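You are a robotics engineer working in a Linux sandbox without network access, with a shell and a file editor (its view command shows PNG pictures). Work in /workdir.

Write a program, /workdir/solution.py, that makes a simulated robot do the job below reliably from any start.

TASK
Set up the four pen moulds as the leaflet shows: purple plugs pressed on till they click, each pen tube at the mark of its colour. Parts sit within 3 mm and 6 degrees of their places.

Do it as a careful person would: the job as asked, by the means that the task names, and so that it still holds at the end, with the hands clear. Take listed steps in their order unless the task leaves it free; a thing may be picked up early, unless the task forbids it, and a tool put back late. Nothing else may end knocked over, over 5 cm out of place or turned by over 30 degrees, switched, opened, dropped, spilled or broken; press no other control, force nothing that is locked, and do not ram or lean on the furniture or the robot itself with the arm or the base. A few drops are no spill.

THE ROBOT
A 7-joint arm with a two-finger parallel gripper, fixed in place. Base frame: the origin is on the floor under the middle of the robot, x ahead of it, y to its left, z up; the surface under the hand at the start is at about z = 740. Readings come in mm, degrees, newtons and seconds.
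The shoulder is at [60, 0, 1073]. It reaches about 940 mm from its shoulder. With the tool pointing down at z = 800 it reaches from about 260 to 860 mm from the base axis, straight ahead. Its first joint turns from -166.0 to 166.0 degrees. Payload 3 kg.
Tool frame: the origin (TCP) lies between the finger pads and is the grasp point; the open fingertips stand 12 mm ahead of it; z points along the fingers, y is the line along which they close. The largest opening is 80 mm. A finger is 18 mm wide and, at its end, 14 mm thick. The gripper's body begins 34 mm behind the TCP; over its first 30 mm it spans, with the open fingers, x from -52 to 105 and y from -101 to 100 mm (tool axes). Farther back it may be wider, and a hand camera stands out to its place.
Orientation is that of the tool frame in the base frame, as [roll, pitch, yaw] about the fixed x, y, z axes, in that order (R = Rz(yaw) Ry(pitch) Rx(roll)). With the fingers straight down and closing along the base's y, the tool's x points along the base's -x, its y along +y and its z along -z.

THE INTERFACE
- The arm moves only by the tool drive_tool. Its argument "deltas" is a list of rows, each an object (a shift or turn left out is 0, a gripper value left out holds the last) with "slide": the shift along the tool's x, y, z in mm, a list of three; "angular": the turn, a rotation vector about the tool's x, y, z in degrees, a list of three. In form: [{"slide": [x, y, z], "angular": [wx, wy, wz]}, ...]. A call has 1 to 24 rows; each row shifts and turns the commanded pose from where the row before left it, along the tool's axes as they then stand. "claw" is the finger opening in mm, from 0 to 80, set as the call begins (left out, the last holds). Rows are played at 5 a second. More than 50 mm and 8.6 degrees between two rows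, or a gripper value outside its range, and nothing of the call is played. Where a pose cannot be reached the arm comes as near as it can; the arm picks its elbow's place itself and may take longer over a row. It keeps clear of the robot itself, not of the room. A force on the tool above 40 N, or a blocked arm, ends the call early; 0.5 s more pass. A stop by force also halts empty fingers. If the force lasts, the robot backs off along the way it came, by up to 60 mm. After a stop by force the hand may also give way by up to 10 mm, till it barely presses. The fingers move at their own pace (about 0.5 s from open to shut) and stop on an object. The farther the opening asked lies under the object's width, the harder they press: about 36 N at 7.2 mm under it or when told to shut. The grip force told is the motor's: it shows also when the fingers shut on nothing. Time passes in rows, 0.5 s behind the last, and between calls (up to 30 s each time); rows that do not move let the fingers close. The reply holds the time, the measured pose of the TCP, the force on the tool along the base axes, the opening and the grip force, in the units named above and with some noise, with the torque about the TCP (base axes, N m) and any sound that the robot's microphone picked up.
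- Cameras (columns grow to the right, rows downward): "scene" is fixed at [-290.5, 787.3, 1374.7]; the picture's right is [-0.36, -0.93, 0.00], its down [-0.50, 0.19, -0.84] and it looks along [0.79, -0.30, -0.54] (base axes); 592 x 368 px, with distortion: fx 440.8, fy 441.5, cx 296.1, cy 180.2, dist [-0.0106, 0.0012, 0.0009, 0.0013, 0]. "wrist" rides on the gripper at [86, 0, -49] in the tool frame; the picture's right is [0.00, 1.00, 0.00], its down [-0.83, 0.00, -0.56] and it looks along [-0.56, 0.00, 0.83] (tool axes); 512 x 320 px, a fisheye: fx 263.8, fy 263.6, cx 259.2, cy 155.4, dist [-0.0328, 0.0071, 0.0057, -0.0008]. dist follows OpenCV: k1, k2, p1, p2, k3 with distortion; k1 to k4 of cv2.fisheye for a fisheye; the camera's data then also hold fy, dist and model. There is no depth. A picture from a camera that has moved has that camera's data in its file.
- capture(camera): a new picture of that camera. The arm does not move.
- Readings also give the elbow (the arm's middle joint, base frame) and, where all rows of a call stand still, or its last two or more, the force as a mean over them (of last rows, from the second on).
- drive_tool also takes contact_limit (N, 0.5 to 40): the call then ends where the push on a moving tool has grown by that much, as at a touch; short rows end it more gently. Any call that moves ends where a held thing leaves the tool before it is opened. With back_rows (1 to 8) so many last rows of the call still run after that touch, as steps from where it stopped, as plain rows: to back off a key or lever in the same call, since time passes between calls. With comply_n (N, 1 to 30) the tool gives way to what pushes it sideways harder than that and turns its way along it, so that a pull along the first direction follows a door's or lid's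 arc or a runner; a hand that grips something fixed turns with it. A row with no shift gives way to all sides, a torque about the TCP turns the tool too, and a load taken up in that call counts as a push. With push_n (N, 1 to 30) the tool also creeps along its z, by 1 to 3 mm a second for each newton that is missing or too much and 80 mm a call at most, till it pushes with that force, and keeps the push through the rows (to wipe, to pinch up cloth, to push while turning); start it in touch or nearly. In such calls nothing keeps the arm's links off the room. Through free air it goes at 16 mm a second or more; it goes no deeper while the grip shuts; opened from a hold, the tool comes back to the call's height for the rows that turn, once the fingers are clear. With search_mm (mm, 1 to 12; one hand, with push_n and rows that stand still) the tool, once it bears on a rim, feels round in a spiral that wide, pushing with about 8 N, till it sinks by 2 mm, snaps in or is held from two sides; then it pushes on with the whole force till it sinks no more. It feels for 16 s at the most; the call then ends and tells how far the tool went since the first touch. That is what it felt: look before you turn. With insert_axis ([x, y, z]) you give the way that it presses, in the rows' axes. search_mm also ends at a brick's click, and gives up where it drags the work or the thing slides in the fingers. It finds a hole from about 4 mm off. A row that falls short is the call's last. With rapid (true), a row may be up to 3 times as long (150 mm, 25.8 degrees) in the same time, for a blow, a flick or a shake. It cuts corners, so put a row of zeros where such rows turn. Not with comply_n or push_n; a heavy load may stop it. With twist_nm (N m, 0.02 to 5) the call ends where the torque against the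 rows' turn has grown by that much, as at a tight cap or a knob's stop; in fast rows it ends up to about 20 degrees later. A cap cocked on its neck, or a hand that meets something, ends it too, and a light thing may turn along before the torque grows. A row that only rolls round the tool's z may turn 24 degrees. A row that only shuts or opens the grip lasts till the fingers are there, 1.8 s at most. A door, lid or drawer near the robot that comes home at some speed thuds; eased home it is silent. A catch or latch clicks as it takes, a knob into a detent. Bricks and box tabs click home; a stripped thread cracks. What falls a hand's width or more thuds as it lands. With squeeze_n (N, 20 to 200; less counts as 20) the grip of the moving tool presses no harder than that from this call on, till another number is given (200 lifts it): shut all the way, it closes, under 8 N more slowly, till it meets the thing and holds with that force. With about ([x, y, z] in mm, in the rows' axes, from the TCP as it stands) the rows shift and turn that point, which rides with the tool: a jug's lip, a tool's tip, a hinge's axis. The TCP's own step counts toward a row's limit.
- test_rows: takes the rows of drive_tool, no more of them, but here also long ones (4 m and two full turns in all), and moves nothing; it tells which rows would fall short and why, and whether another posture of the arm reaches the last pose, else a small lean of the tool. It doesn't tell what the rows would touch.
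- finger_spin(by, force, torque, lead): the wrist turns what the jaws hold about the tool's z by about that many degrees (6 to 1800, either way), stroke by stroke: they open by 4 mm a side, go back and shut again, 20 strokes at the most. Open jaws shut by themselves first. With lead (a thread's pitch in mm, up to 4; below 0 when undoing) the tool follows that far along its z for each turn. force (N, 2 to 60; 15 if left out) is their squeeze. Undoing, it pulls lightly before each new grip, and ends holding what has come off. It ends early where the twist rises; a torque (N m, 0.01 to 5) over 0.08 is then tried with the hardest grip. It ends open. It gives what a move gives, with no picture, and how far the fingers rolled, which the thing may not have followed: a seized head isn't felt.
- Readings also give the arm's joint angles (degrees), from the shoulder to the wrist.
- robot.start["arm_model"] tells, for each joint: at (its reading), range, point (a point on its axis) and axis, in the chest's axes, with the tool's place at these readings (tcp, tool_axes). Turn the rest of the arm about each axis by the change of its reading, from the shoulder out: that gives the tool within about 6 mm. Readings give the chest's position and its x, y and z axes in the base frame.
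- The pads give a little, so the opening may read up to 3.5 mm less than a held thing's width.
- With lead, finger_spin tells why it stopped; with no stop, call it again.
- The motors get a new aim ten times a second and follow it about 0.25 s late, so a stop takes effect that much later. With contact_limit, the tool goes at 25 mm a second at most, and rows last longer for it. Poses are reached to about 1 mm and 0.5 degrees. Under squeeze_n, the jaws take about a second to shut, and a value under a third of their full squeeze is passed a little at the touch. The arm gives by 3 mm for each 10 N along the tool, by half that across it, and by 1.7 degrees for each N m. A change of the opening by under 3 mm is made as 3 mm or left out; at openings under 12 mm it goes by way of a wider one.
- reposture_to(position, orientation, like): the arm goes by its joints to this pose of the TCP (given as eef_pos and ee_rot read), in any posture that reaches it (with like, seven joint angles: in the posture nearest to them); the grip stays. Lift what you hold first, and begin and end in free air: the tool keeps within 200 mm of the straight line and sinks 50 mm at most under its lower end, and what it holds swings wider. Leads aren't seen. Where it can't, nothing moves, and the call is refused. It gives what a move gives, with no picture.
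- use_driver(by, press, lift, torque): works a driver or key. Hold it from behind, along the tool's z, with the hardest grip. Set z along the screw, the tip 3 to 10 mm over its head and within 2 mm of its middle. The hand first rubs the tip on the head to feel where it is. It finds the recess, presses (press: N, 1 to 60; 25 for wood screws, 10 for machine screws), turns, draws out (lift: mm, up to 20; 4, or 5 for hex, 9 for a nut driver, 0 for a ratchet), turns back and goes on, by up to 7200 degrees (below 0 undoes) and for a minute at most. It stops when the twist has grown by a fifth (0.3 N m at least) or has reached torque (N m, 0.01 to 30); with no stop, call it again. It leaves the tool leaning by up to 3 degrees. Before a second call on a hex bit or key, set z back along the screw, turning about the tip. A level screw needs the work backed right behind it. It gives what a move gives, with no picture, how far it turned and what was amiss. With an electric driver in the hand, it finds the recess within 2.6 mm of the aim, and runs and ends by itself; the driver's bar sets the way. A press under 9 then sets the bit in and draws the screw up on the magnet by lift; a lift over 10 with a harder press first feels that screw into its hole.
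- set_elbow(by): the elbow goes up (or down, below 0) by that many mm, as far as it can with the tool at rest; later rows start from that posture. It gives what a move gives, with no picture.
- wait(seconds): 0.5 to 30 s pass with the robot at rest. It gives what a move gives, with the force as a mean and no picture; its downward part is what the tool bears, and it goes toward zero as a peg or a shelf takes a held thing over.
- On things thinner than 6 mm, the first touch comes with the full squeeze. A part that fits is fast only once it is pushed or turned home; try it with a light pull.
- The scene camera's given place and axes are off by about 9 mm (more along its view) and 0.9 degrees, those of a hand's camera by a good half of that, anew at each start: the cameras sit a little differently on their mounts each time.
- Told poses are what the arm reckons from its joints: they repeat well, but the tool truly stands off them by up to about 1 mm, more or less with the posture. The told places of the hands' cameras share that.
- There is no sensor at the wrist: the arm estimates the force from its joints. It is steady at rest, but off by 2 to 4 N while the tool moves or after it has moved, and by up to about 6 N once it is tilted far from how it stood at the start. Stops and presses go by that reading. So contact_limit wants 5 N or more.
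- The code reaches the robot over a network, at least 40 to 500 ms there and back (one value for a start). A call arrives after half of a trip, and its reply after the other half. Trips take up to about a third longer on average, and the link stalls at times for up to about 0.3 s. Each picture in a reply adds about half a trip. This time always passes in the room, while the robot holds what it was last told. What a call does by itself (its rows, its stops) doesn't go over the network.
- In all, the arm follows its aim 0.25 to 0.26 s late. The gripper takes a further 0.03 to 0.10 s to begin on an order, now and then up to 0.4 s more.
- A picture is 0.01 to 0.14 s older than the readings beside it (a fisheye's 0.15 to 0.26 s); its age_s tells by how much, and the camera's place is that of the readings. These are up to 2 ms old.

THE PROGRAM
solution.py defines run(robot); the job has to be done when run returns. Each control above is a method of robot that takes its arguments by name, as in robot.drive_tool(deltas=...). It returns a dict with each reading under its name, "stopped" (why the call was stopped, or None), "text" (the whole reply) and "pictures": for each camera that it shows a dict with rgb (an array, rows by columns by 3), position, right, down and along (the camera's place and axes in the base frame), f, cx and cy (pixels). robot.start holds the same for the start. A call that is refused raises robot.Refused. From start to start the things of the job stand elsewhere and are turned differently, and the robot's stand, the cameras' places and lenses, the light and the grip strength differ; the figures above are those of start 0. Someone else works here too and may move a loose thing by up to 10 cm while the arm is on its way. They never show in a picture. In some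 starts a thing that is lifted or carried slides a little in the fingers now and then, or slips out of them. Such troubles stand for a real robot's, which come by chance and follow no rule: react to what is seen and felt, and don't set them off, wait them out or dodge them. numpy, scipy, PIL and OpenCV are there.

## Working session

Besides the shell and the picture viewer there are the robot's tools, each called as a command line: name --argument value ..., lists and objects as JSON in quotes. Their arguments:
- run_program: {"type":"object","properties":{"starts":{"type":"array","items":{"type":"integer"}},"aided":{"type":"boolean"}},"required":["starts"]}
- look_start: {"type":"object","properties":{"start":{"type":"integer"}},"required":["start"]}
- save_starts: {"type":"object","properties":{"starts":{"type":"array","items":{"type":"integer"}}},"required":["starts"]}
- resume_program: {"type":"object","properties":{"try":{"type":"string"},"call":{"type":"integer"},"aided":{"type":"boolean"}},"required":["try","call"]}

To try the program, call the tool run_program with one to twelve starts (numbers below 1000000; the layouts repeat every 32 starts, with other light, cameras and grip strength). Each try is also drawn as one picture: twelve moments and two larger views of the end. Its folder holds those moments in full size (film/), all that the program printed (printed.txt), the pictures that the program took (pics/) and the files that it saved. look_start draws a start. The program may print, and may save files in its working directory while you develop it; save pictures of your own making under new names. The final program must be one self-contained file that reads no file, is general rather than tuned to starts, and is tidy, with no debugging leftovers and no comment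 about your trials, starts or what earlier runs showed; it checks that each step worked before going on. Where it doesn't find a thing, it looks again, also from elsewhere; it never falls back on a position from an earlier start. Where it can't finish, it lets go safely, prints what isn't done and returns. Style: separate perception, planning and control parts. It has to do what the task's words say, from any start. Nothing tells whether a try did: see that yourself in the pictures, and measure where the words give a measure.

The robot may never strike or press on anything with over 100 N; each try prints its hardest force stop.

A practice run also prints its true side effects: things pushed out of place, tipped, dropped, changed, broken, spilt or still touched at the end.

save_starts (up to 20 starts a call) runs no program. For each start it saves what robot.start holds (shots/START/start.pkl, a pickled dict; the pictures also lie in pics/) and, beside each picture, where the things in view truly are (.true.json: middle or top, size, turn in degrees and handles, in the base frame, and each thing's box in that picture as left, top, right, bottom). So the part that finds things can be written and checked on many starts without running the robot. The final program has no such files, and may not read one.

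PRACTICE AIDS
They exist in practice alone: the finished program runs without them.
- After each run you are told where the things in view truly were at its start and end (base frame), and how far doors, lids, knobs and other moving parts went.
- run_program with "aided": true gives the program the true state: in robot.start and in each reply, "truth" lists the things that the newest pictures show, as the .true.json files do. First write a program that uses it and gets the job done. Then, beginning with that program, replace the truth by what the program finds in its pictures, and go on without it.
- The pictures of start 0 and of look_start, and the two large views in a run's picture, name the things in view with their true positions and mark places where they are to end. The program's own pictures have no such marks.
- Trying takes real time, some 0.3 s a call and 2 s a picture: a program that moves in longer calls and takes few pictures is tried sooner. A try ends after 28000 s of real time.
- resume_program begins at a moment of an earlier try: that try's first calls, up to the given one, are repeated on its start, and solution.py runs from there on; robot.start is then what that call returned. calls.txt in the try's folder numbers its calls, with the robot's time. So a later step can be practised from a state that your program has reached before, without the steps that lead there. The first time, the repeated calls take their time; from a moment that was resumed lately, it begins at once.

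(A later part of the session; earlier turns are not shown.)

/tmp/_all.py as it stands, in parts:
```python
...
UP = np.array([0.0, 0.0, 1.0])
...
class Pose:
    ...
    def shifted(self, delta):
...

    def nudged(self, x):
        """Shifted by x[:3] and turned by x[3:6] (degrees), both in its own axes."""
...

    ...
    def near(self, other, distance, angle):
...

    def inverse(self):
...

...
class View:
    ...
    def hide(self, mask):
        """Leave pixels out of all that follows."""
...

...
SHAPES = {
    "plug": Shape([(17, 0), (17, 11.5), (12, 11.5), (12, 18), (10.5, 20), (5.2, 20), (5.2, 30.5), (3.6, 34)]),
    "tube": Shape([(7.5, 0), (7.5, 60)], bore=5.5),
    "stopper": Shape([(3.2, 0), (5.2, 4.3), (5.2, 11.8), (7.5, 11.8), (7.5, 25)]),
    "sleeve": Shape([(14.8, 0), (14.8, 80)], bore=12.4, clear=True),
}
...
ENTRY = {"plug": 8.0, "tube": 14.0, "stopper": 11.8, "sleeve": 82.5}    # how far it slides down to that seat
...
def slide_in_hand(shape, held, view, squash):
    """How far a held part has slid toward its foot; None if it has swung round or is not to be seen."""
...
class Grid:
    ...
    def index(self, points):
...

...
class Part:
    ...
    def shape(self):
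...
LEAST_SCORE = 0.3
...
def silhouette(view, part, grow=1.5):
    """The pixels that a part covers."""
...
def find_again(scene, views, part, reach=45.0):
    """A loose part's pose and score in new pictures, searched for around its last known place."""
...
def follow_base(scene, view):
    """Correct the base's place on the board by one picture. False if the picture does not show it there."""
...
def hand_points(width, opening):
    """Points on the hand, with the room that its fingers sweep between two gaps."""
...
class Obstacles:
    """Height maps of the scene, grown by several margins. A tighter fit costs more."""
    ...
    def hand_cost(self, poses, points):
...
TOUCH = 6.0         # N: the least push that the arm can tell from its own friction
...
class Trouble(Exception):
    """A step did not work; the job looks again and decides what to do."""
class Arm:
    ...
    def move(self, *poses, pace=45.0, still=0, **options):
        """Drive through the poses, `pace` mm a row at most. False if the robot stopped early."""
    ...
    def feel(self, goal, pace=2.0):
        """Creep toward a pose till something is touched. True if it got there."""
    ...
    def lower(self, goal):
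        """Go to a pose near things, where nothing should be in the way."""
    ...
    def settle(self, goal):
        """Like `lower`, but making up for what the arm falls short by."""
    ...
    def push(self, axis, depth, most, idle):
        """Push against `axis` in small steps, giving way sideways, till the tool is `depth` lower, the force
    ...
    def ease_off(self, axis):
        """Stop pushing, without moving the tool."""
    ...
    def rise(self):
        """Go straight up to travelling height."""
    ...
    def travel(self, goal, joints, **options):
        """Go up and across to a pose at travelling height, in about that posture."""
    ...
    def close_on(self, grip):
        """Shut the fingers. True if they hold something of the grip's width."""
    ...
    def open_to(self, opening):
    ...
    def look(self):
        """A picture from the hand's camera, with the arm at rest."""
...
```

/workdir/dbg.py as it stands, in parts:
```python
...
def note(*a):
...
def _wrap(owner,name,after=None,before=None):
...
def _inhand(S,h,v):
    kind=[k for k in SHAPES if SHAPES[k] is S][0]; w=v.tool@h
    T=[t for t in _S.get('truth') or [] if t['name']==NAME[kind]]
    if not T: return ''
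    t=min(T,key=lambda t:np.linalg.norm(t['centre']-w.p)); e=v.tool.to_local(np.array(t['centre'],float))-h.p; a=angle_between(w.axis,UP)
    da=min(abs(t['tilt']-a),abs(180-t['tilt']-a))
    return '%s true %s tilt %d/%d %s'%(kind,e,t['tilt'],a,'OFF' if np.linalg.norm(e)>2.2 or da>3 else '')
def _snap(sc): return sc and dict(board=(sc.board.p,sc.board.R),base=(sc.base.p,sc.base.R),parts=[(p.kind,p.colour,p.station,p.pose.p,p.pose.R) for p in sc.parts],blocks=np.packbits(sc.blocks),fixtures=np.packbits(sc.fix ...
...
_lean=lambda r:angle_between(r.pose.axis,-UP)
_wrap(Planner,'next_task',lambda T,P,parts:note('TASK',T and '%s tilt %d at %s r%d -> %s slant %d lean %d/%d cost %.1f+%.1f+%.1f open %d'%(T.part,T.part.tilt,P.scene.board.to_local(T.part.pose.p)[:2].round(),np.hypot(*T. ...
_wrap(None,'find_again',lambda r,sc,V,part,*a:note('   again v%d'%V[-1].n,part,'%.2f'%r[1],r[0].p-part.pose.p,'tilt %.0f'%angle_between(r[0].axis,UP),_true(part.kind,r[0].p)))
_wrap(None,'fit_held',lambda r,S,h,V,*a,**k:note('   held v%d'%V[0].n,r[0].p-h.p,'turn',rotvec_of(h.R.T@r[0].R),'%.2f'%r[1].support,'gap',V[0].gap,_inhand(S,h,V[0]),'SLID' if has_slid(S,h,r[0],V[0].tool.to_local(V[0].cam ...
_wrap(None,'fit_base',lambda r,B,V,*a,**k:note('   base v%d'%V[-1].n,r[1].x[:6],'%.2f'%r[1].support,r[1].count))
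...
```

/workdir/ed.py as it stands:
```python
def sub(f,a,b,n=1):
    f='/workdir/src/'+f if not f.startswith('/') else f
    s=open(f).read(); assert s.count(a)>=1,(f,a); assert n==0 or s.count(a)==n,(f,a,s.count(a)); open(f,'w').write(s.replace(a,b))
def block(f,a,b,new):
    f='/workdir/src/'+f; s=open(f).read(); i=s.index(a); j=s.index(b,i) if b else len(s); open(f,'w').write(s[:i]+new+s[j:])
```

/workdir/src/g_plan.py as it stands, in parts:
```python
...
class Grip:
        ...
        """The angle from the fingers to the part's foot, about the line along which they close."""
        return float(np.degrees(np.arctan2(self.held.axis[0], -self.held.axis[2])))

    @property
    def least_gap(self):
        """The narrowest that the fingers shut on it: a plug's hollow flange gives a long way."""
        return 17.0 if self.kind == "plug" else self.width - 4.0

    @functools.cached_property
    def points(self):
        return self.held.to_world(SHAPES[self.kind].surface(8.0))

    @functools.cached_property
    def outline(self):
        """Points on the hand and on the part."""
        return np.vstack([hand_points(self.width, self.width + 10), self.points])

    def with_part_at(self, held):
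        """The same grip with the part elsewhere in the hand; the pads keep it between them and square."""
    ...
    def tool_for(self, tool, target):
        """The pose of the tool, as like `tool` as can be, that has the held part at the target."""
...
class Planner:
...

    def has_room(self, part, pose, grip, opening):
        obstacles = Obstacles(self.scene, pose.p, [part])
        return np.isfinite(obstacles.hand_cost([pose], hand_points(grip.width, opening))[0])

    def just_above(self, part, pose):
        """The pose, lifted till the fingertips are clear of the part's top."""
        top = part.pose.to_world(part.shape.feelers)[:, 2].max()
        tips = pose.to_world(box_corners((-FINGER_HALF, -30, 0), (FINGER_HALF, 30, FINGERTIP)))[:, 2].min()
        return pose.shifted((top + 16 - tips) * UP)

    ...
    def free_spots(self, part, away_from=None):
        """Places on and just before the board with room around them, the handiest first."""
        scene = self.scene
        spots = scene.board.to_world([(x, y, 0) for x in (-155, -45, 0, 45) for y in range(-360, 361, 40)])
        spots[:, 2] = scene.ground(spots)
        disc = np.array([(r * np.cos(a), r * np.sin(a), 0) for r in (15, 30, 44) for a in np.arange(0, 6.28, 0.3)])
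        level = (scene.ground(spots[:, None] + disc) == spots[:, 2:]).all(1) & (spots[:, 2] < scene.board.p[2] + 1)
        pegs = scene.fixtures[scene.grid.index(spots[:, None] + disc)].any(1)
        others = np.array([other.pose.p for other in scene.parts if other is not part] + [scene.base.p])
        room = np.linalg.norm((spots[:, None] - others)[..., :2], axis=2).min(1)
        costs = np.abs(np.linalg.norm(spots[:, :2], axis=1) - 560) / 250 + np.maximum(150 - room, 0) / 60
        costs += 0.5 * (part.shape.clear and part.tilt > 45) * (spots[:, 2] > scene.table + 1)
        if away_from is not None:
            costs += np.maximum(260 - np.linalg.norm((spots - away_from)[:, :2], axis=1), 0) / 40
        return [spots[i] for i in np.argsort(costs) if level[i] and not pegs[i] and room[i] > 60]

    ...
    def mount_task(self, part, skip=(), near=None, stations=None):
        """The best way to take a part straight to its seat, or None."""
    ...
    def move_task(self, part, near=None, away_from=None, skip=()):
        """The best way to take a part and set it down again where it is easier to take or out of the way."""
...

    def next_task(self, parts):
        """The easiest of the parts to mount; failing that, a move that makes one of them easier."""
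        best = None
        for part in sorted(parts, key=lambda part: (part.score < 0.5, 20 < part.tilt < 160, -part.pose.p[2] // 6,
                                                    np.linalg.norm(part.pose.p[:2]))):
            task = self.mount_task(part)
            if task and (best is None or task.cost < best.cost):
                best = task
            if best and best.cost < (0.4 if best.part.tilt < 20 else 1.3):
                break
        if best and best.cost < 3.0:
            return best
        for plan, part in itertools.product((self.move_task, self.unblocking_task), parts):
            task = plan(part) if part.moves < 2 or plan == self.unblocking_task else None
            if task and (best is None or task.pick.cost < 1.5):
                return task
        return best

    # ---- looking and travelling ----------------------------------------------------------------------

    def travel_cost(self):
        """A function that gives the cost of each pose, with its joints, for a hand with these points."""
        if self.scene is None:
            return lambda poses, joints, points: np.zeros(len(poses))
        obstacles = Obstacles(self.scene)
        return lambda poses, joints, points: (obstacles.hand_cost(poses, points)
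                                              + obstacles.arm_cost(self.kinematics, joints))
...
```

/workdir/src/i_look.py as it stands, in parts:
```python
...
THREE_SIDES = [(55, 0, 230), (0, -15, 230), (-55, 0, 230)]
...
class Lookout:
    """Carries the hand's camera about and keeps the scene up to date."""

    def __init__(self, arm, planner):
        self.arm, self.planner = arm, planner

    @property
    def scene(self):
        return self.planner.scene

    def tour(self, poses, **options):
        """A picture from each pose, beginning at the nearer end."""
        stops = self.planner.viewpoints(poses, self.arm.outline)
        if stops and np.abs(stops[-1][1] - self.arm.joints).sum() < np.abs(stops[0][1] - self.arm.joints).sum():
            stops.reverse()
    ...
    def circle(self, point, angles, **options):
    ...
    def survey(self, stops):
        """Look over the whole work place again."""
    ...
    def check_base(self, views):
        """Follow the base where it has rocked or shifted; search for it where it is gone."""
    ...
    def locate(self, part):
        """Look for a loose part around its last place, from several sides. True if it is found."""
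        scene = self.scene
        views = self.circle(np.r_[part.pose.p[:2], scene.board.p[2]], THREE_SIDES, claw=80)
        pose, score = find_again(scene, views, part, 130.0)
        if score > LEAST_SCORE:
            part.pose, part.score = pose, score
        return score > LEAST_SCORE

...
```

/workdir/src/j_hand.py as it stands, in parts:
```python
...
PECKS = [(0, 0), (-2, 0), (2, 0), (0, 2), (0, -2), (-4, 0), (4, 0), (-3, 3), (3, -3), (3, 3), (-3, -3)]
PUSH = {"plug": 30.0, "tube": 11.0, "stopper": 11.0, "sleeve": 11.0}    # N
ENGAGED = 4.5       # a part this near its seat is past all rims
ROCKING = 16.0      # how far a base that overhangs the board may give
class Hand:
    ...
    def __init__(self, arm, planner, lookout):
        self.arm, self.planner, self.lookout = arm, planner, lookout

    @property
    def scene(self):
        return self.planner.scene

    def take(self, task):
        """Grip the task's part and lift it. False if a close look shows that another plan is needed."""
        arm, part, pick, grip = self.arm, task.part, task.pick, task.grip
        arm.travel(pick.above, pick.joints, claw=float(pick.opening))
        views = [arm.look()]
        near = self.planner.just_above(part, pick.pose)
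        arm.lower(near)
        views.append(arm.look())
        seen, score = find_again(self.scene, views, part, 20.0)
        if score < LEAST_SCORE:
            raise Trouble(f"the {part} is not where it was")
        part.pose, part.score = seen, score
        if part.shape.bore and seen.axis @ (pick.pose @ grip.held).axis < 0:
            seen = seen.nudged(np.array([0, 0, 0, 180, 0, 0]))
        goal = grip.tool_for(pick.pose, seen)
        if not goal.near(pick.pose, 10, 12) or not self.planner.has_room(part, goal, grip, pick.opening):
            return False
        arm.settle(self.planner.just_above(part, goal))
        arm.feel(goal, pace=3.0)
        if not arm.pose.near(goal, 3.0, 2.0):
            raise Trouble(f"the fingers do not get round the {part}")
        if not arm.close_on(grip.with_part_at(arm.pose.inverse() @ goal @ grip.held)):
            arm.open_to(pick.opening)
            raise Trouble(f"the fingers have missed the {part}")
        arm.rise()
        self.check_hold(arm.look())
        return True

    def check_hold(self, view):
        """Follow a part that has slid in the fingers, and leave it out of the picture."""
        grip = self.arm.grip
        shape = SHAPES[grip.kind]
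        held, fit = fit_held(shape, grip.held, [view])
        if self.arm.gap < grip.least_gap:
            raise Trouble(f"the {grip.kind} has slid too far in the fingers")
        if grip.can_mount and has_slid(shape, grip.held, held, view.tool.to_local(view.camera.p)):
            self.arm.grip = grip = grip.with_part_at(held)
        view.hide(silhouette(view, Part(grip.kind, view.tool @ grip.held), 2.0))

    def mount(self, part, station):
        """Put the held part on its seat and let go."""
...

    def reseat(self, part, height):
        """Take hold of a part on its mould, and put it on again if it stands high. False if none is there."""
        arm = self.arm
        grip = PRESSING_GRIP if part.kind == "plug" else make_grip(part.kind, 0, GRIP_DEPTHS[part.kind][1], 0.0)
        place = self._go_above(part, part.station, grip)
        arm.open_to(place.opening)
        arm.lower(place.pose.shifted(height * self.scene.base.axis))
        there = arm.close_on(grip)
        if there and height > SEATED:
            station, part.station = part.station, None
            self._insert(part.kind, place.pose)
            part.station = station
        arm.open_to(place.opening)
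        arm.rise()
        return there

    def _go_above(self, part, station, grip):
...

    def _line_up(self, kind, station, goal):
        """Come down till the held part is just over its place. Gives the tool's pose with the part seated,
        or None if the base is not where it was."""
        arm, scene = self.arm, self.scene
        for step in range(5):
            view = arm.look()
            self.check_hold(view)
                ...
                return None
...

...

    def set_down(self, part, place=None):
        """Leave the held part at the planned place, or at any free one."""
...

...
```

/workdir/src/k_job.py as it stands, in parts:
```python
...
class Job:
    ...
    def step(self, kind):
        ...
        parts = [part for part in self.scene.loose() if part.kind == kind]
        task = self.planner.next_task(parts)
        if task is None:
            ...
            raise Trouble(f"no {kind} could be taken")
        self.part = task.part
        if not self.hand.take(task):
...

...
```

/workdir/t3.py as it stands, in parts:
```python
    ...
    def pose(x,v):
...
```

```bash
cd /workdir && python3 - <<'EOF'
from ed import *
block('g_plan.py','''        """The narrowest that''','''    @functools.cached_property
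    def points''','''        """The narrowest that the fingers shut on it: the rubber parts give a long way."""
        return self.width * (0.53 if self.kind in ("plug", "stopper") else 0.75)

''')
sub('g_plan.py','''        return np.vstack([hand_points(self.width, self.width + 10), self.points])''','''        return np.vstack([hand_points(self.width, self.width + 10), self.points, self.points - 10 * self.held.axis])''')
sub('g_plan.py','"""Points on the hand and on the part."""','"""Points on the hand and on the part, with some room for it to slide."""')
sub('g_plan.py','''        costs += 0.5 * (part.shape.clear and part.tilt > 45) * (spots[:, 2] > scene.table + 1)
''','''        costs += (0.5 if part.shape.clear and part.tilt > 45 else -0.3) * (spots[:, 2] > scene.table + 1)
''')
block('g_plan.py','    def next_task','    # ---- looking and','''    def next_task(self, parts, near=None):
        """The easiest of the parts to mount; failing that, a move that makes one of them easier.
        With `near`, grips are preferred for which the tool is turned like that."""
        best = None
        for part in sorted(parts, key=lambda part: (part.score < 0.5, 20 < part.tilt < 160, -part.pose.p[2] // 6,
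                                                    np.linalg.norm(part.pose.p[:2]))):
            task = self.mount_task(part, near=near)
            if task and (best is None or task.cost < best.cost):
                best = task
            if best and best.cost < (0.4 if best.part.tilt < 20 else 1.3):
                break
        if best and best.cost < 3.0:
            return best
        moves = (self.move_task(part, near) for part in parts if part.moves < 3)
        for task in itertools.chain(moves, map(self.unblocking_task, parts)):
            if task and (best is None or task.pick.cost < 1.5):
                return task
        return best

''')
block('j_hand.py','ENGAGED =','ROCKING','''PAST_RIM = {"tube": 8.5, "stopper": 6.0, "sleeve": 40.0}                # this near its seat, a part stays on
''')
block('j_hand.py','''        self.arm, self.planner, self.lookout = arm, planner, lookout''','    @property','''        self.arm, self.planner, self.lookout = arm, planner, lookout
        self.studied = {}       # a part that was looked at but not touched, with the pictures of it

''')
block('j_hand.py','    def take','    def reseat','''    def take(self, task):
        """Grip the task's part and lift it. False if a close look shows that another plan is needed."""
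        arm, part, pick, grip = self.arm, task.part, task.pick, task.grip
        views, self.studied = self.studied.get(part, []), {}
        arm.travel(pick.above, pick.joints, claw=float(pick.opening))
        views.append(arm.look())
        arm.lower(self.planner.just_above(part, pick.pose))
        views.append(arm.look())
        seen, score = find_again(self.scene, views, part, 20.0)
        if score < LEAST_SCORE:
            raise Trouble(f"the {part} is not where it was")
        part.pose, part.score = seen, score
        if part.shape.bore and seen.axis @ (pick.pose @ grip.held).axis < 0:
            seen = seen.nudged(np.array([0, 0, 0, 180, 0, 0]))
        planned = grip.tool_for(pick.pose, seen)
        goal = self.planner.with_room(part, planned, grip, pick.opening) if planned.near(pick.pose, 10, 12) else None
        if goal is None:
            self.studied = {part: views}
            return False
        arm.settle(self.planner.just_above(part, goal))
        arm.feel(goal, pace=3.0)
        if not arm.pose.near(goal, 3.0, 2.0):
            raise Trouble(f"the fingers do not get round the {part}")
        if not arm.close_on(grip.with_part_at(arm.pose.inverse() @ seen)):
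            arm.open_to(pick.opening)
            raise Trouble(f"the fingers have missed the {part}")
        arm.rise()
        return True

    def watch_hold(self):
        """A picture with the held part left out, and how far that has slid; None if it has swung round."""
        arm, view = self.arm, self.arm.look()
        grip = arm.grip
        squash = arm.gap / grip.width if arm.gap < 0.8 * grip.width else 1.0
        slide = slide_in_hand(SHAPES[grip.kind], grip.held, view, squash) if arm.gap > grip.least_gap else None
        held = grip.held.shifted(-(slide or 0) * grip.held.axis)
        view.hide(silhouette(view, Part(grip.kind, view.tool @ held), 2.0))
        return view, slide

    def mount(self, part, station):
        """Put the held part on its seat and let go."""
        arm, pecks = self.arm, PECKS[:5]
        for _ in range(3):
            place = self._go_above(part, station, arm.grip)
            goal = self._line_up(part, station, place.pose)
            if goal is None:
                self.lookout.check_base(self.lookout.circle(self.scene.base.p, THREE_SIDES))
            elif self._insert(part.kind, goal, pecks):
                part.station, part.pose = station, self.scene.seat(part.kind, station)
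                arm.open_to(place.opening)
                arm.rise()
                return
            elif pecks is PECKS:
                break
            else:
                pecks = PECKS
        raise Trouble(f"the {part} does not go on")

''')
sub('j_hand.py','self._insert(part.kind, place.pose)','self._insert(part.kind, place.pose, PECKS)')
block('j_hand.py','    def _line_up','    def set_down','''    def _line_up(self, part, station, goal):
        """Come down till the held part is just over its place. Gives the tool's pose with the part seated,
        or None if the base is not where it was."""
        arm, scene, doubts = self.arm, self.scene, 0
        for step in range(5):
            view, slide = self.watch_hold()
            doubts = doubts + 1 if slide is None else 0
            if doubts > 1 and part.moves < 3:
                raise Trouble(f"the {part} has swung round in the fingers")
            if slide:
                arm.grip = arm.grip.with_part_at(arm.grip.held.shifted(-slide * arm.grip.held.axis))
            if not follow_base(scene, view):
                return None
            seat = scene.seat(part.kind, station)
            last, goal = goal, arm.grip.tool_for(goal, seat.shifted(arm.grip.stops_short * seat.axis))
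            if step and doubts != 1 and goal.near(last, 1.5, 1.5):
                return goal
            hover = ENTRY[part.kind] - arm.grip.stops_short + (35 if doubts == 1 else 10)
            arm.move(goal.shifted(hover * seat.axis), pace=10.0, contact_limit=TOUCH)
        raise Trouble(f"the {part} does not keep still over its place")

    def _insert(self, kind, goal, pecks):
        """Lower the part to its seat, trying round about where it meets a rim. A plug has to click.
        True if the part is on."""
        arm, axis, sideways = self.arm, self.scene.base.axis, goal.R[:, 1]
        short = arm.grip.stops_short
        clear = ENTRY[kind] - short + 3.5
        for tries, (along, across) in enumerate(pecks):
            target = goal.shifted(along * np.cross(sideways, axis) + across * sideways)
            if arm.feel(target.shifted(clear * axis), pace=5.0):
                arm.settle(target.shifted(clear * axis))
            clicks, idle = arm.clicks, arm.force
            arm.feel(target.shifted(-0.5 * axis))
            left = (arm.pose.p - goal.p) @ axis
            if kind == "plug":
                arm.push(axis, left + ROCKING, PUSH[kind], idle)
            elif left > 2.5:
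                arm.push(axis, left - 1.5, PUSH[kind], idle)
            left = (arm.pose.p - goal.p) @ axis
            arm.ease_off(axis)
            if arm.clicks > clicks if kind == "plug" else left < max((4.5 if tries < 2 else PAST_RIM[kind]) - short, 2):
                return True
            clear = max(clear, left + 4) if kind == "plug" else left + 4
            arm.move(target.shifted(clear * axis), pace=5.0)
        return False

''')
block('g_plan.py','    def has_room','    def just_above','''    def with_room(self, part, pose, grip, opening):
        """The pose, lifted a little if the open hand needs that; None if there is no room for it."""
        poses = [pose.shifted(lift * UP) for lift in (0, 0.7, 1.4, 2.1)]
        free = np.isfinite(Obstacles(self.scene, pose.p, [part]).hand_cost(poses, hand_points(grip.width, opening)))
        return poses[free.argmax()] if free.any() else None

''')
sub('i_look.py','''        if score > LEAST_SCORE:
            part.pose, part.score = pose, score
''','''        if score > LEAST_SCORE:
            part.pose, part.score, part.seen_near = pose, score, True
''')
block('k_job.py','''        task = self.planner.next_task(parts)''','''        self.part = task.part''','''        task = self.planner.next_task(parts, self.arm.pose if self.hand.studied else None)
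        unsure = [part for part in parts if not part.seen_near]
        if unsure and (task is None or task.station is None):
            if not all([self.lookout.locate(part) for part in unsure]):
                self.survey()
                raise Trouble(f"a {kind} is not where it was")
            return False
        if task is None:
            self.survey()
            raise Trouble(f"no {kind} could be taken")
''')
s=open('dbg.py').read()
i=s.index("_wrap(None,'fit_held'"); j=s.index('\n',i)
s=s[:i]+"_wrap(None,'slide_in_hand',lambda r,S,h,v,q:note('   held v%d'%v.n,r and 'SLID %.1f'%r if r is not None else 'SWUNG','gap',v.gap,_inhand(S,h,v)))"+s[j:]
s=s.replace("_wrap(Planner,'next_task',lambda T,P,parts:","_wrap(Planner,'next_task',lambda T,P,parts,near:")
s=s.replace("return '%s true %s tilt","if np.linalg.norm(e)>45: return kind\n    return '%s true %s tilt").replace("np.linalg.norm(e)>2.2 or da>3","np.linalg.norm(e)>3 or da>4")
open('dbg.py','w').write(s)
EOF
sed -n '/def step/,/def confirm/p' src/k_job.py; python3 build.py dbg.py
```

```text
    def step(self, kind):
        """Mount one part of a sort, or prepare for that. True if a part was mounted."""
        parts = [part for part in self.scene.loose() if part.kind == kind]
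        task = self.planner.next_task(parts, self.arm.pose if self.hand.studied else None)
        unsure = [part for part in parts if not part.seen_near]
        if unsure and (task is None or task.station is None):
            if not all([self.lookout.locate(part) for part in unsure]):
                self.survey()
                raise Trouble(f"a {kind} is not where it was")
            return False
        if task is None:
            self.survey()
            raise Trouble(f"no {kind} could be taken")
        self.part = task.part
        if not self.hand.take(task):
            self.part = None
        elif task.station is None:
            self.hand.set_down(task.part, task.place)
        else:
            self.hand.mount(task.part, task.station)
            self.confirm(task.part)
        return task.part.station is not None

    def confirm(self, part):
```

```bash
cd /workdir && ls && wc -l src/*.py solution.py && ls runs | tail -30
```

```text
base_lib.py
build.py
cal.pkl
d_collect.py
dbg.py
dev.py
ed.py
geo.py
lg.sh
matf.py
mats.pkl
mont.py
pics
runs
shots
solution.py
src
start0
t1.py
t10.py
t11.py
t12.py
t13.py
t14.py
t15.py
t16.py
t17.py
t18.py
t19.py
t2.py
t20.py
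t21.py
t22.py
t23.py
t24.py
t25.py
t26.py
t27.py
t28.py
t29.py
t3.py
t30.py
t31.py
t32.py
t33.py
t34.py
t35.py
t4.py
t5.py
t6.py
t7.py
t8.py
t9.py
tab.py
v
x1.py
x2.py
x3.py
   102 src/a_geometry.py
   184 src/b_view.py
   114 src/c_shapes.py
    64 src/d1_fit.py
   146 src/d2_ground.py
   397 src/d3_parts.py
    48 src/d4_seat.py
    66 src/e_kin.py
    84 src/f_room.py
   372 src/g_plan.py
   166 src/h_arm.py
   123 src/i_look.py
   174 src/j_hand.py
   112 src/k_job.py
  2229 solution.py
  4381 total
006_start9
007_start10
007_start25
007_start8
008_start1
008_start13
008_start16
008_start19
008_start2
008_start20
008_start27
008_start30
008_start31
008_start7
009_start25
010_start25
011_start30
012_start25
013_start19
013_start30
013_start8
014_start19
015_start19
016_start0
016_start19
016_start3
016_start30
016_start6
016_start7
017_start6
```

run_program --starts '[3,6,7,4,5,11]' --aided true

```text
start 3: the program ran to its end; ended at 1057 s after 651 calls; force stops 0; side effects: none; picture: runs/018_start3/film.png
truly, at the start (base frame, mm): pen mould base middle [516.0, 293.0, 766.0], turned 129.0 degrees; pen tube middle [368.0, 684.0, 782.0], turned -52.0 degrees; top stopper middle [810.0, 131.0, 764.0], turned -18.0 degrees; clear sleeve middle [937.0, 16.0, 754.0], turned -135.0 degrees; pen tube middle [261.0, 577.0, 782.0], turned -71.0 degrees; top stopper middle [850.0, 45.0, 764.0], turned 68.0 degrees; clear sleeve middle [852.0, 158.0, 792.0], turned -113.0 degrees; pen tube middle [445.0, 607.0, 782.0], turned 3.0 degrees; top stopper middle [732.0, 277.0, 764.0], turned -124.0 degrees; clear sleeve middle [778.0, 25.0, 792.0], turned -47.0 degrees; pen tube middle [361.0, 488.0, 782.0], turned -138.0 degrees; top stopper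 middle [881.0, 124.0, 764.0], turned 169.0 degrees; clear sleeve middle [739.0, 97.0, 792.0], turned -65.0 degrees; foot plug middle [412.0, 516.0, 769.0], turned 44.0 degrees; foot plug middle [427.0, 457.0, 769.0], turned -76.0 degrees; foot plug middle [458.0, 560.0, 769.0], turned 44.0 degrees
truly, at the end (base frame, mm): pen mould base middle [516.0, 293.0, 766.0], turned 129.0 degrees; pen tube middle [566.0, 213.0, 821.0], turned -117.0 degrees; top stopper middle [525.0, 259.0, 853.0], turned 142.0 degrees; clear sleeve middle [448.0, 357.0, 824.0], turned 6.0 degrees; pen tube middle [527.0, 261.0, 822.0], turned -120.0 degrees; top stopper middle [486.0, 308.0, 854.0], turned -150.0 degrees; clear sleeve middle [488.0, 309.0, 823.0], turned -66.0 degrees; pen tube middle [488.0, 309.0, 822.0], turned -45.0 degrees; top stopper middle [565.0, 211.0, 853.0], turned 80.0 degrees; clear sleeve middle [566.0, 212.0, 822.0], turned -111.0 degrees; pen tube middle [449.0, 357.0, 823.0], turned 172.0 degrees; top stopper middle [446.0, 356.0, 854.0], turned 59.0 degrees; clear sleeve middle [527.0, 260.0, 823.0], turned -113.0 degrees; foot plug middle [528.0, 263.0, 789.0], turned -18.0 degrees; foot plug middle [567.0, 214.0, 789.0], turned -35.0 degrees; foot plug middle [450.0, 359.0, 790.0], turned -37.0 degrees
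Setback: the part has slipped out of the fingers.
Setback: the part has slipped out of the fingers.
Setback: the part has slipped out of the fingers.
All four moulds are set up.
real 611s cpu 90s sim 1057s calls 651 pics 144

start 6: the program ran to its end; ended at 956 s after 566 calls; force stops 0; side effects: none; picture: runs/018_start6/film.png
truly, at the start (base frame, mm): pen mould base middle [471.0, 509.0, 766.0], turned -150.0 degrees; pen tube middle [191.0, 775.0, 782.0], turned 103.0 degrees; top stopper middle [790.0, 311.0, 747.0], turned 136.0 degrees; clear sleeve middle [547.0, 361.0, 792.0], turned -70.0 degrees; pen tube middle [115.0, 733.0, 770.0], turned -176.0 degrees; top stopper middle [834.0, 219.0, 747.0], turned 52.0 degrees; clear sleeve middle [678.0, 221.0, 792.0], turned -19.0 degrees; pen tube middle [266.0, 706.0, 782.0], turned -46.0 degrees; top stopper middle [615.0, 419.0, 764.0], turned 145.0 degrees; clear sleeve middle [578.0, 265.0, 792.0], turned -145.0 degrees; pen tube middle [192.0, 622.0, 782.0], turned 138.0 degrees; top stopper middle [525.0, 421.0, 764.0], turned -78.0 degrees; clear sleeve middle [715.0, 310.0, 792.0], turned 165.0 degrees; foot plug middle [258.0, 652.0, 769.0], turned -136.0 degrees; foot plug middle [228.0, 537.0, 763.0], turned -56.0 degrees; foot plug middle [320.0, 681.0, 769.0], turned 45.0 degrees
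truly, at the end (base frame, mm): pen mould base middle [471.0, 510.0, 766.0], turned -150.0 degrees; pen tube middle [557.0, 551.0, 822.0], turned 89.0 degrees; top stopper middle [396.0, 457.0, 856.0], turned 153.0 degrees; clear sleeve middle [556.0, 551.0, 823.0], turned -84.0 degrees; pen tube middle [502.0, 519.0, 823.0], turned -178.0 degrees; top stopper middle [450.0, 488.0, 855.0], turned -27.0 degrees; clear sleeve middle [449.0, 488.0, 824.0], turned -19.0 degrees; pen tube middle [449.0, 488.0, 823.0], turned -46.0 degrees; top stopper middle [503.0, 520.0, 854.0], turned 101.0 degrees; clear sleeve middle [503.0, 520.0, 824.0], turned -145.0 degrees; pen tube middle [396.0, 457.0, 824.0], turned 139.0 degrees; top stopper middle [557.0, 552.0, 853.0], turned -122.0 degrees; clear sleeve middle [396.0, 457.0, 825.0], turned 166.0 degrees; foot plug middle [556.0, 550.0, 789.0], turned 179.0 degrees; foot plug middle [396.0, 456.0, 791.0], turned 102.0 degrees; foot plug middle [449.0, 488.0, 790.0], turned 76.0 degrees
All four moulds are set up.
real 548s cpu 68s sim 956s calls 566 pics 123

start 7: the program ran to its end; ended at 2196 s after 1176 calls; force stops 0; side effects: none; picture: runs/018_start7/film.png
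truly, at the start (base frame, mm): pen mould base middle [559.0, -12.0, 766.0], turned 26.0 degrees; pen tube middle [674.0, 387.0, 782.0], turned 132.0 degrees; top stopper middle [537.0, -304.0, 764.0], turned 61.0 degrees; clear sleeve middle [619.0, -337.0, 792.0], turned 67.0 degrees; pen tube middle [531.0, 458.0, 748.0], turned 2.0 degrees; top stopper middle [554.0, -171.0, 764.0], turned -52.0 degrees; clear sleeve middle [627.0, -471.0, 755.0], turned 0.0 degrees; pen tube middle [638.0, 326.0, 782.0], turned -19.0 degrees; top stopper middle [743.0, -139.0, 752.0], turned 127.0 degrees; clear sleeve middle [747.0, -201.0, 755.0], turned 93.0 degrees; pen tube middle [594.0, 321.0, 782.0], turned -90.0 degrees; top stopper middle [517.0, -178.0, 764.0], turned -142.0 degrees; clear sleeve middle [536.0, -358.0, 792.0], turned 51.0 degrees; foot plug middle [492.0, 219.0, 763.0], turned -153.0 degrees; foot plug middle [493.0, 152.0, 764.0], turned -88.0 degrees; foot plug middle [640.0, 246.0, 769.0], turned -151.0 degrees
truly, at the end (base frame, mm): pen mould base middle [560.0, -12.0, 766.0], turned 26.0 degrees; pen tube middle [471.0, -46.0, 822.0], turned 144.0 degrees; top stopper middle [583.0, 9.0, 855.0], turned -48.0 degrees; clear sleeve middle [471.0, -46.0, 823.0], turned 78.0 degrees; pen tube middle [528.0, -18.0, 822.0], turned 41.0 degrees; top stopper middle [527.0, -18.0, 854.0], turned -41.0 degrees; clear sleeve middle [583.0, 9.0, 824.0], turned 126.0 degrees; pen tube middle [583.0, 9.0, 823.0], turned -6.0 degrees; top stopper middle [639.0, 36.0, 856.0], turned 138.0 degrees; clear sleeve middle [527.0, -18.0, 823.0], turned 131.0 degrees; pen tube middle [639.0, 36.0, 824.0], turned -79.0 degrees; top stopper middle [471.0,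 -46.0, 853.0], turned -131.0 degrees; clear sleeve middle [572.0, -113.0, 767.0], turned 118.0 degrees; foot plug middle [639.0, 36.0, 791.0], turned 173.0 degrees; foot plug middle [584.0, 9.0, 790.0], turned -97.0 degrees; foot plug middle [528.0, -18.0, 789.0], turned 113.0 degrees
Setback: the part has slipped out of the fingers.
Setback: the plug is not where it was.
Setback: the part has slipped out of the fingers.
Setback: there is nowhere to look from.
Setback: no sleeve could be taken.
Setback: no sleeve could be taken.
Setback: no sleeve could be taken.
Setback: no sleeve could be taken.
Setback: no sleeve could be taken.
Setback: no sleeve could be taken.
Setback: no sleeve could be taken.
Setback: no sleeve could be taken.
Setback: no sleeve could be taken.
Not done: blue mould: sleeve
real 1043s cpu 190s sim 2195s calls 1176 pics 318

start 4: the program ran to its end; ended at 890 s after 513 calls; force stops 0; side effects: none; picture: runs/018_start4/film.png
truly, at the start (base frame, mm): pen mould base middle [466.0, 474.0, 767.0], turned -156.0 degrees; pen tube middle [260.0, 742.0, 782.0], turned -45.0 degrees; top stopper middle [599.0, 254.0, 764.0], turned 166.0 degrees; clear sleeve middle [770.0, 47.0, 754.0], turned -135.0 degrees; pen tube middle [185.0, 699.0, 782.0], turned 103.0 degrees; top stopper middle [512.0, 294.0, 764.0], turned 81.0 degrees; clear sleeve middle [787.0, 289.0, 792.0], turned -160.0 degrees; pen tube middle [305.0, 697.0, 782.0], turned -45.0 degrees; top stopper middle [692.0, 437.0, 752.0], turned -104.0 degrees; clear sleeve middle [752.0, 149.0, 792.0], turned -172.0 degrees; pen tube middle [268.0, 684.0, 782.0], turned -12.0 degrees; top stopper middle [572.0, 297.0, 764.0], turned -149.0 degrees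; clear sleeve middle [655.0, 193.0, 792.0], turned -113.0 degrees; foot plug middle [277.0, 513.0, 769.0], turned -106.0 degrees; foot plug middle [371.0, 564.0, 769.0], turned -133.0 degrees; foot plug middle [377.0, 655.0, 769.0], turned -61.0 degrees
truly, at the end (base frame, mm): pen mould base middle [466.0, 475.0, 767.0], turned -156.0 degrees; pen tube middle [555.0, 506.0, 824.0], turned -51.0 degrees; top stopper middle [385.0, 430.0, 856.0], turned 130.0 degrees; clear sleeve middle [385.0, 430.0, 825.0], turned 69.0 degrees; pen tube middle [498.0, 481.0, 824.0], turned 97.0 degrees; top stopper middle [555.0, 506.0, 856.0], turned 74.0 degrees; clear sleeve middle [441.0, 455.0, 825.0], turned -166.0 degrees; pen tube middle [442.0, 455.0, 824.0], turned -51.0 degrees; top stopper middle [442.0, 455.0, 856.0], turned -111.0 degrees; clear sleeve middle [498.0, 481.0, 825.0], turned -179.0 degrees; pen tube middle [385.0, 430.0, 824.0], turned -18.0 degrees; top stopper middle [498.0, 481.0, 856.0], turned 85.0 degrees; clear sleeve middle [555.0, 506.0, 825.0], turned -120.0 degrees; foot plug middle [554.0, 506.0, 791.0], turned -111.0 degrees; foot plug middle [498.0, 480.0, 791.0], turned -139.0 degrees; foot plug middle [385.0, 429.0, 791.0], turned -157.0 degrees
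All four moulds are set up.
real 510s cpu 59s sim 890s calls 513 pics 112

start 5: the program ran to its end; ended at 940 s after 519 calls; force stops 0; side effects: none; picture: runs/018_start5/film.png
truly, at the start (base frame, mm): pen mould base middle [629.0, 2.0, 767.0], turned -73.0 degrees; pen tube middle [666.0, 342.0, 782.0], turned 37.0 degrees; top stopper middle [518.0, -357.0, 764.0], turned -112.0 degrees; clear sleeve middle [534.0, -253.0, 792.0], turned 179.0 degrees; pen tube middle [530.0, 338.0, 782.0], turned 154.0 degrees; top stopper middle [761.0, -215.0, 747.0], turned 83.0 degrees; clear sleeve middle [658.0, -409.0, 792.0], turned 168.0 degrees; pen tube middle [610.0, 318.0, 782.0], turned -143.0 degrees; top stopper middle [737.0, -127.0, 752.0], turned 86.0 degrees; clear sleeve middle [551.0, -186.0, 792.0], turned 107.0 degrees; pen tube middle [563.0, 321.0, 782.0], turned 22.0 degrees; top stopper middle [510.0, 28.0, 764.0], turned 162.0 degrees; clear sleeve middle [761.0, -340.0, 754.0], turned 91.0 degrees; foot plug middle [547.0, 247.0, 769.0], turned -68.0 degrees; foot plug middle [551.0, 178.0, 769.0], turned 50.0 degrees; foot plug middle [658.0, 255.0, 769.0], turned 0.0 degrees
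truly, at the end (base frame, mm): pen mould base middle [629.0, 2.0, 767.0], turned -73.0 degrees; pen tube middle [610.0, 93.0, 824.0], turned -7.0 degrees; top stopper middle [628.0, 33.0, 856.0], turned -170.0 degrees; clear sleeve middle [628.0, 34.0, 825.0], turned 136.0 degrees; pen tube middle [628.0, 33.0, 824.0], turned -11.0 degrees; top stopper middle [663.0, -85.0, 856.0], turned 99.0 degrees; clear sleeve middle [646.0, -26.0, 825.0], turned 110.0 degrees; pen tube middle [646.0, -26.0, 824.0], turned 157.0 degrees; top stopper middle [646.0, -26.0, 856.0], turned 28.0 degrees; clear sleeve middle [610.0, 93.0, 825.0], turned 64.0 degrees; pen tube middle [663.0, -85.0, 824.0], turned -36.0 degrees; top stopper middle [610.0, 93.0, 856.0], turned 134.0 degrees; clear sleeve middle [663.0, -85.0, 825.0], turned 17.0 degrees; foot plug middle [628.0, 34.0, 791.0], turned -141.0 degrees; foot plug middle [610.0, 93.0, 791.0], turned 7.0 degrees; foot plug middle [664.0, -85.0, 791.0], turned -118.0 degrees
All four moulds are set up.
real 543s cpu 59s sim 939s calls 519 pics 113

start 11: the program ran to its end; ended at 984 s after 603 calls; force stops 0; side effects: none; picture: runs/018_start11/film.png
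truly, at the start (base frame, mm): pen mould base middle [391.0, 434.0, 765.0], turned -150.0 degrees; pen tube middle [275.0, 745.0, 782.0], turned -45.0 degrees; top stopper middle [666.0, 228.0, 764.0], turned -159.0 degrees; clear sleeve middle [427.0, 293.0, 755.0], turned -46.0 degrees; pen tube middle [168.0, 742.0, 748.0], turned -138.0 degrees; top stopper middle [650.0, 136.0, 752.0], turned -47.0 degrees; clear sleeve middle [661.0, 51.0, 755.0], turned -46.0 degrees; pen tube middle [256.0, 702.0, 782.0], turned -166.0 degrees; top stopper middle [562.0, 456.0, 764.0], turned 24.0 degrees; clear sleeve middle [777.0, 230.0, 792.0], turned -151.0 degrees; pen tube middle [249.0, 587.0, 782.0], turned 147.0 degrees; top stopper middle [727.0, 135.0, 764.0], turned -22.0 degrees; clear sleeve middle [691.0, 171.0, 792.0], turned 90.0 degrees; foot plug middle [322.0, 607.0, 769.0], turned 45.0 degrees; foot plug middle [328.0, 529.0, 769.0], turned 68.0 degrees; foot plug middle [359.0, 667.0, 769.0], turned 179.0 degrees
truly, at the end (base frame, mm): pen mould base middle [392.0, 435.0, 765.0], turned -150.0 degrees; pen tube middle [475.0, 474.0, 824.0], turned -60.0 degrees; top stopper middle [314.0, 381.0, 852.0], turned 127.0 degrees; clear sleeve middle [368.0, 411.0, 823.0], turned 136.0 degrees; pen tube middle [422.0, 443.0, 823.0], turned -165.0 degrees; top stopper middle [368.0, 411.0, 853.0], turned 164.0 degrees; clear sleeve middle [314.0, 380.0, 822.0], turned -72.0 degrees; pen tube middle [368.0, 411.0, 822.0], turned -164.0 degrees; top stopper middle [475.0, 474.0, 855.0], turned -95.0 degrees; clear sleeve middle [422.0, 443.0, 824.0], turned -150.0 degrees; pen tube middle [314.0, 381.0, 821.0], turned 149.0 degrees; top stopper middle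 [421.0, 443.0, 854.0], turned 93.0 degrees; clear sleeve middle [475.0, 475.0, 825.0], turned 75.0 degrees; foot plug middle [422.0, 443.0, 790.0], turned 31.0 degrees; foot plug middle [476.0, 474.0, 791.0], turned 9.0 degrees; foot plug middle [315.0, 381.0, 788.0], turned 120.0 degrees
Setback: the plug is not where it was.
Setback: the part has slipped out of the fingers.
All four moulds are set up.
real 568s cpu 70s sim 984s calls 603 pics 129
```

```bash
cd /workdir && cat lg.sh && grep -n -E "TASK|TROUBLE|STOCK" runs/018_start7/log.txt | cut -c1-220 | tail -60
```

```text
#!/bin/bash
# lg.sh run from to : log lines by sim time
awk -v a=${2:-0} -v b=${3:-99999} '$1>=a && $1<=b' runs/$1/log.txt | grep -v "posture\|settle" | cut -c1-${4:-170}
44:  258 c132 TASK plug tilt 33 at [-114.  145.] r515 -> None slant 29 lean 12/22 cost 0.1+0.3+0.2 open 44
47:  288 c150 TASK plug tilt 33 at [-113.  145.] r515 -> None slant 29 lean 13/22 cost 0.1+0.6+0.2 open 44
49:  306 c156 TASK plug tilt 30 at [-111.  149.] r519 -> 2 slant 0 lean 30/0 cost 0.0+0.6+0.1 open 32
52:  324 c163 TASK plug tilt 32 at [-112.  141.] r515 -> None slant 29 lean 12/22 cost 0.1+0.6+0.2 open 44
55:  345 c171 TASK plug tilt 32 at [-113.  145.] r515 -> None slant 22 lean 15/14 cost 0.1+0.9+0.1 open 44
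67:  407 c198 TASK plug tilt 0 at [  3. 115.] r620 -> 2 slant 0 lean 0/0 cost 0.0+0.0+0.1 open 32
84:  461 c228 TASK plug tilt 32 at [-114.  211.] r538 -> None slant -22 lean 15/14 cost 0.1+1.0+0.1 open 40
87:  481 c235 TROUBLE the plug is not where it was
92:  502 c245 TASK plug tilt 0 at [-127.  270.] r553 -> 3 slant 0 lean 0/0 cost 0.0+0.0+0.1 open 32
116:  576 c287 TASK blue tube tilt 0 at [-12. 314.] r675 -> 3 slant 0 lean 0/0 cost 0.0+0.0+-0.0 open 25
130:  621 c311 TASK green tube tilt 0 at [ 32. 318.] r716 -> 2 slant 0 lean 0/0 cost 0.0+0.0+-0.0 open 25
144:  670 c339 TASK red tube tilt 0 at [ 68. 380.] r777 -> 0 slant 0 lean 0/0 cost 0.0+0.0+0.0 open 25
157:  716 c362 TASK yellow tube tilt 89 at [-76. 451.] r701 -> 1 slant -52 lean 37/52 cost 0.0+0.5+0.6 open 25
182:  792 c402 TASK stopper tilt 0 at [ -89. -186.] r546 -> 0 slant 0 lean 0/0 cost 0.1+0.0+0.0 open 25
197:  836 c426 TASK stopper tilt 0 at [ -52. -179.] r579 -> 1 slant 0 lean 0/0 cost 0.1+0.2+-0.0 open 25
212:  878 c449 TASK stopper tilt 0 at [ -69. -312.] r616 -> 2 slant 0 lean 0/0 cost 0.1+0.2+-0.0 open 25
227:  923 c472 TASK stopper tilt 0 at [ 136. -147.] r754 -> 3 slant 0 lean 0/0 cost 0.1+0.0+-0.0 open 25
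250:  981 c505 TASK sleeve tilt 0 at [ -70. -366.] r644 -> 0 slant 0 lean 0/0 cost 0.0+0.0+0.0 open 39
258: 1008 c516 TROUBLE the part has slipped out of the fingers
265: 1080 c559 STOCK v129 sl0.92 sl0.76 sl0.72 sl0.62
266: 1080 c559 TASK sleeve tilt 0 at [  13. -345.] r704 -> 0 slant 0 lean 0/1 cost 0.0+0.0+0.0 open 39
279: 1134 c583 TROUBLE there is nowhere to look from
280: 1134 c583 TASK sleeve tilt 89 at [ 142. -208.] r774 -> 1 slant -67 lean 22/66 cost 0.0+0.2+1.1 open 39
303: 1235 c635 TASK sleeve tilt 89 at [  21. -479.] r784 -> 2 slant -59 lean 30/59 cost 0.0+0.2+0.9 open 39
325: 1320 c675 TASK None
331: 1341 c685 TASK None
339: 1437 c743 STOCK v173 sl0.74
340: 1437 c743 TROUBLE no sleeve could be taken
341: 1437 c743 TASK None
343: 1459 c752 TASK None
345: 1512 c785 STOCK v187 sl0.61
346: 1512 c785 TROUBLE no sleeve could be taken
347: 1512 c785 TASK None
349: 1532 c794 TASK None
352: 1624 c851 STOCK v209 sl0.74
353: 1624 c851 TROUBLE no sleeve could be taken
354: 1624 c851 TASK None
356: 1646 c860 TASK None
359: 1701 c893 STOCK v223 sl0.62
360: 1701 c893 TROUBLE no sleeve could be taken
361: 1701 c893 TASK None
363: 1723 c903 TASK None
367: 1815 c960 STOCK v245 sl0.70
368: 1815 c960 TROUBLE no sleeve could be taken
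369: 1815 c960 TASK None
371: 1837 c969 TASK None
374: 1890 c1002 STOCK v259 sl0.60
375: 1890 c1002 TROUBLE no sleeve could be taken
376: 1890 c1002 TASK None
378: 1912 c1011 TASK None
382: 2007 c1068 STOCK v281 sl0.73
383: 2007 c1068 TROUBLE no sleeve could be taken
384: 2007 c1068 TASK None
386: 2030 c1077 TASK None
389: 2085 c1110 STOCK v295 sl0.64
390: 2085 c1110 TROUBLE no sleeve could be taken
391: 2085 c1110 TASK None
393: 2104 c1119 TASK None
398: 2195 c1176 STOCK v317 sl0.73
399: 2195 c1176 TROUBLE no sleeve could be taken
```

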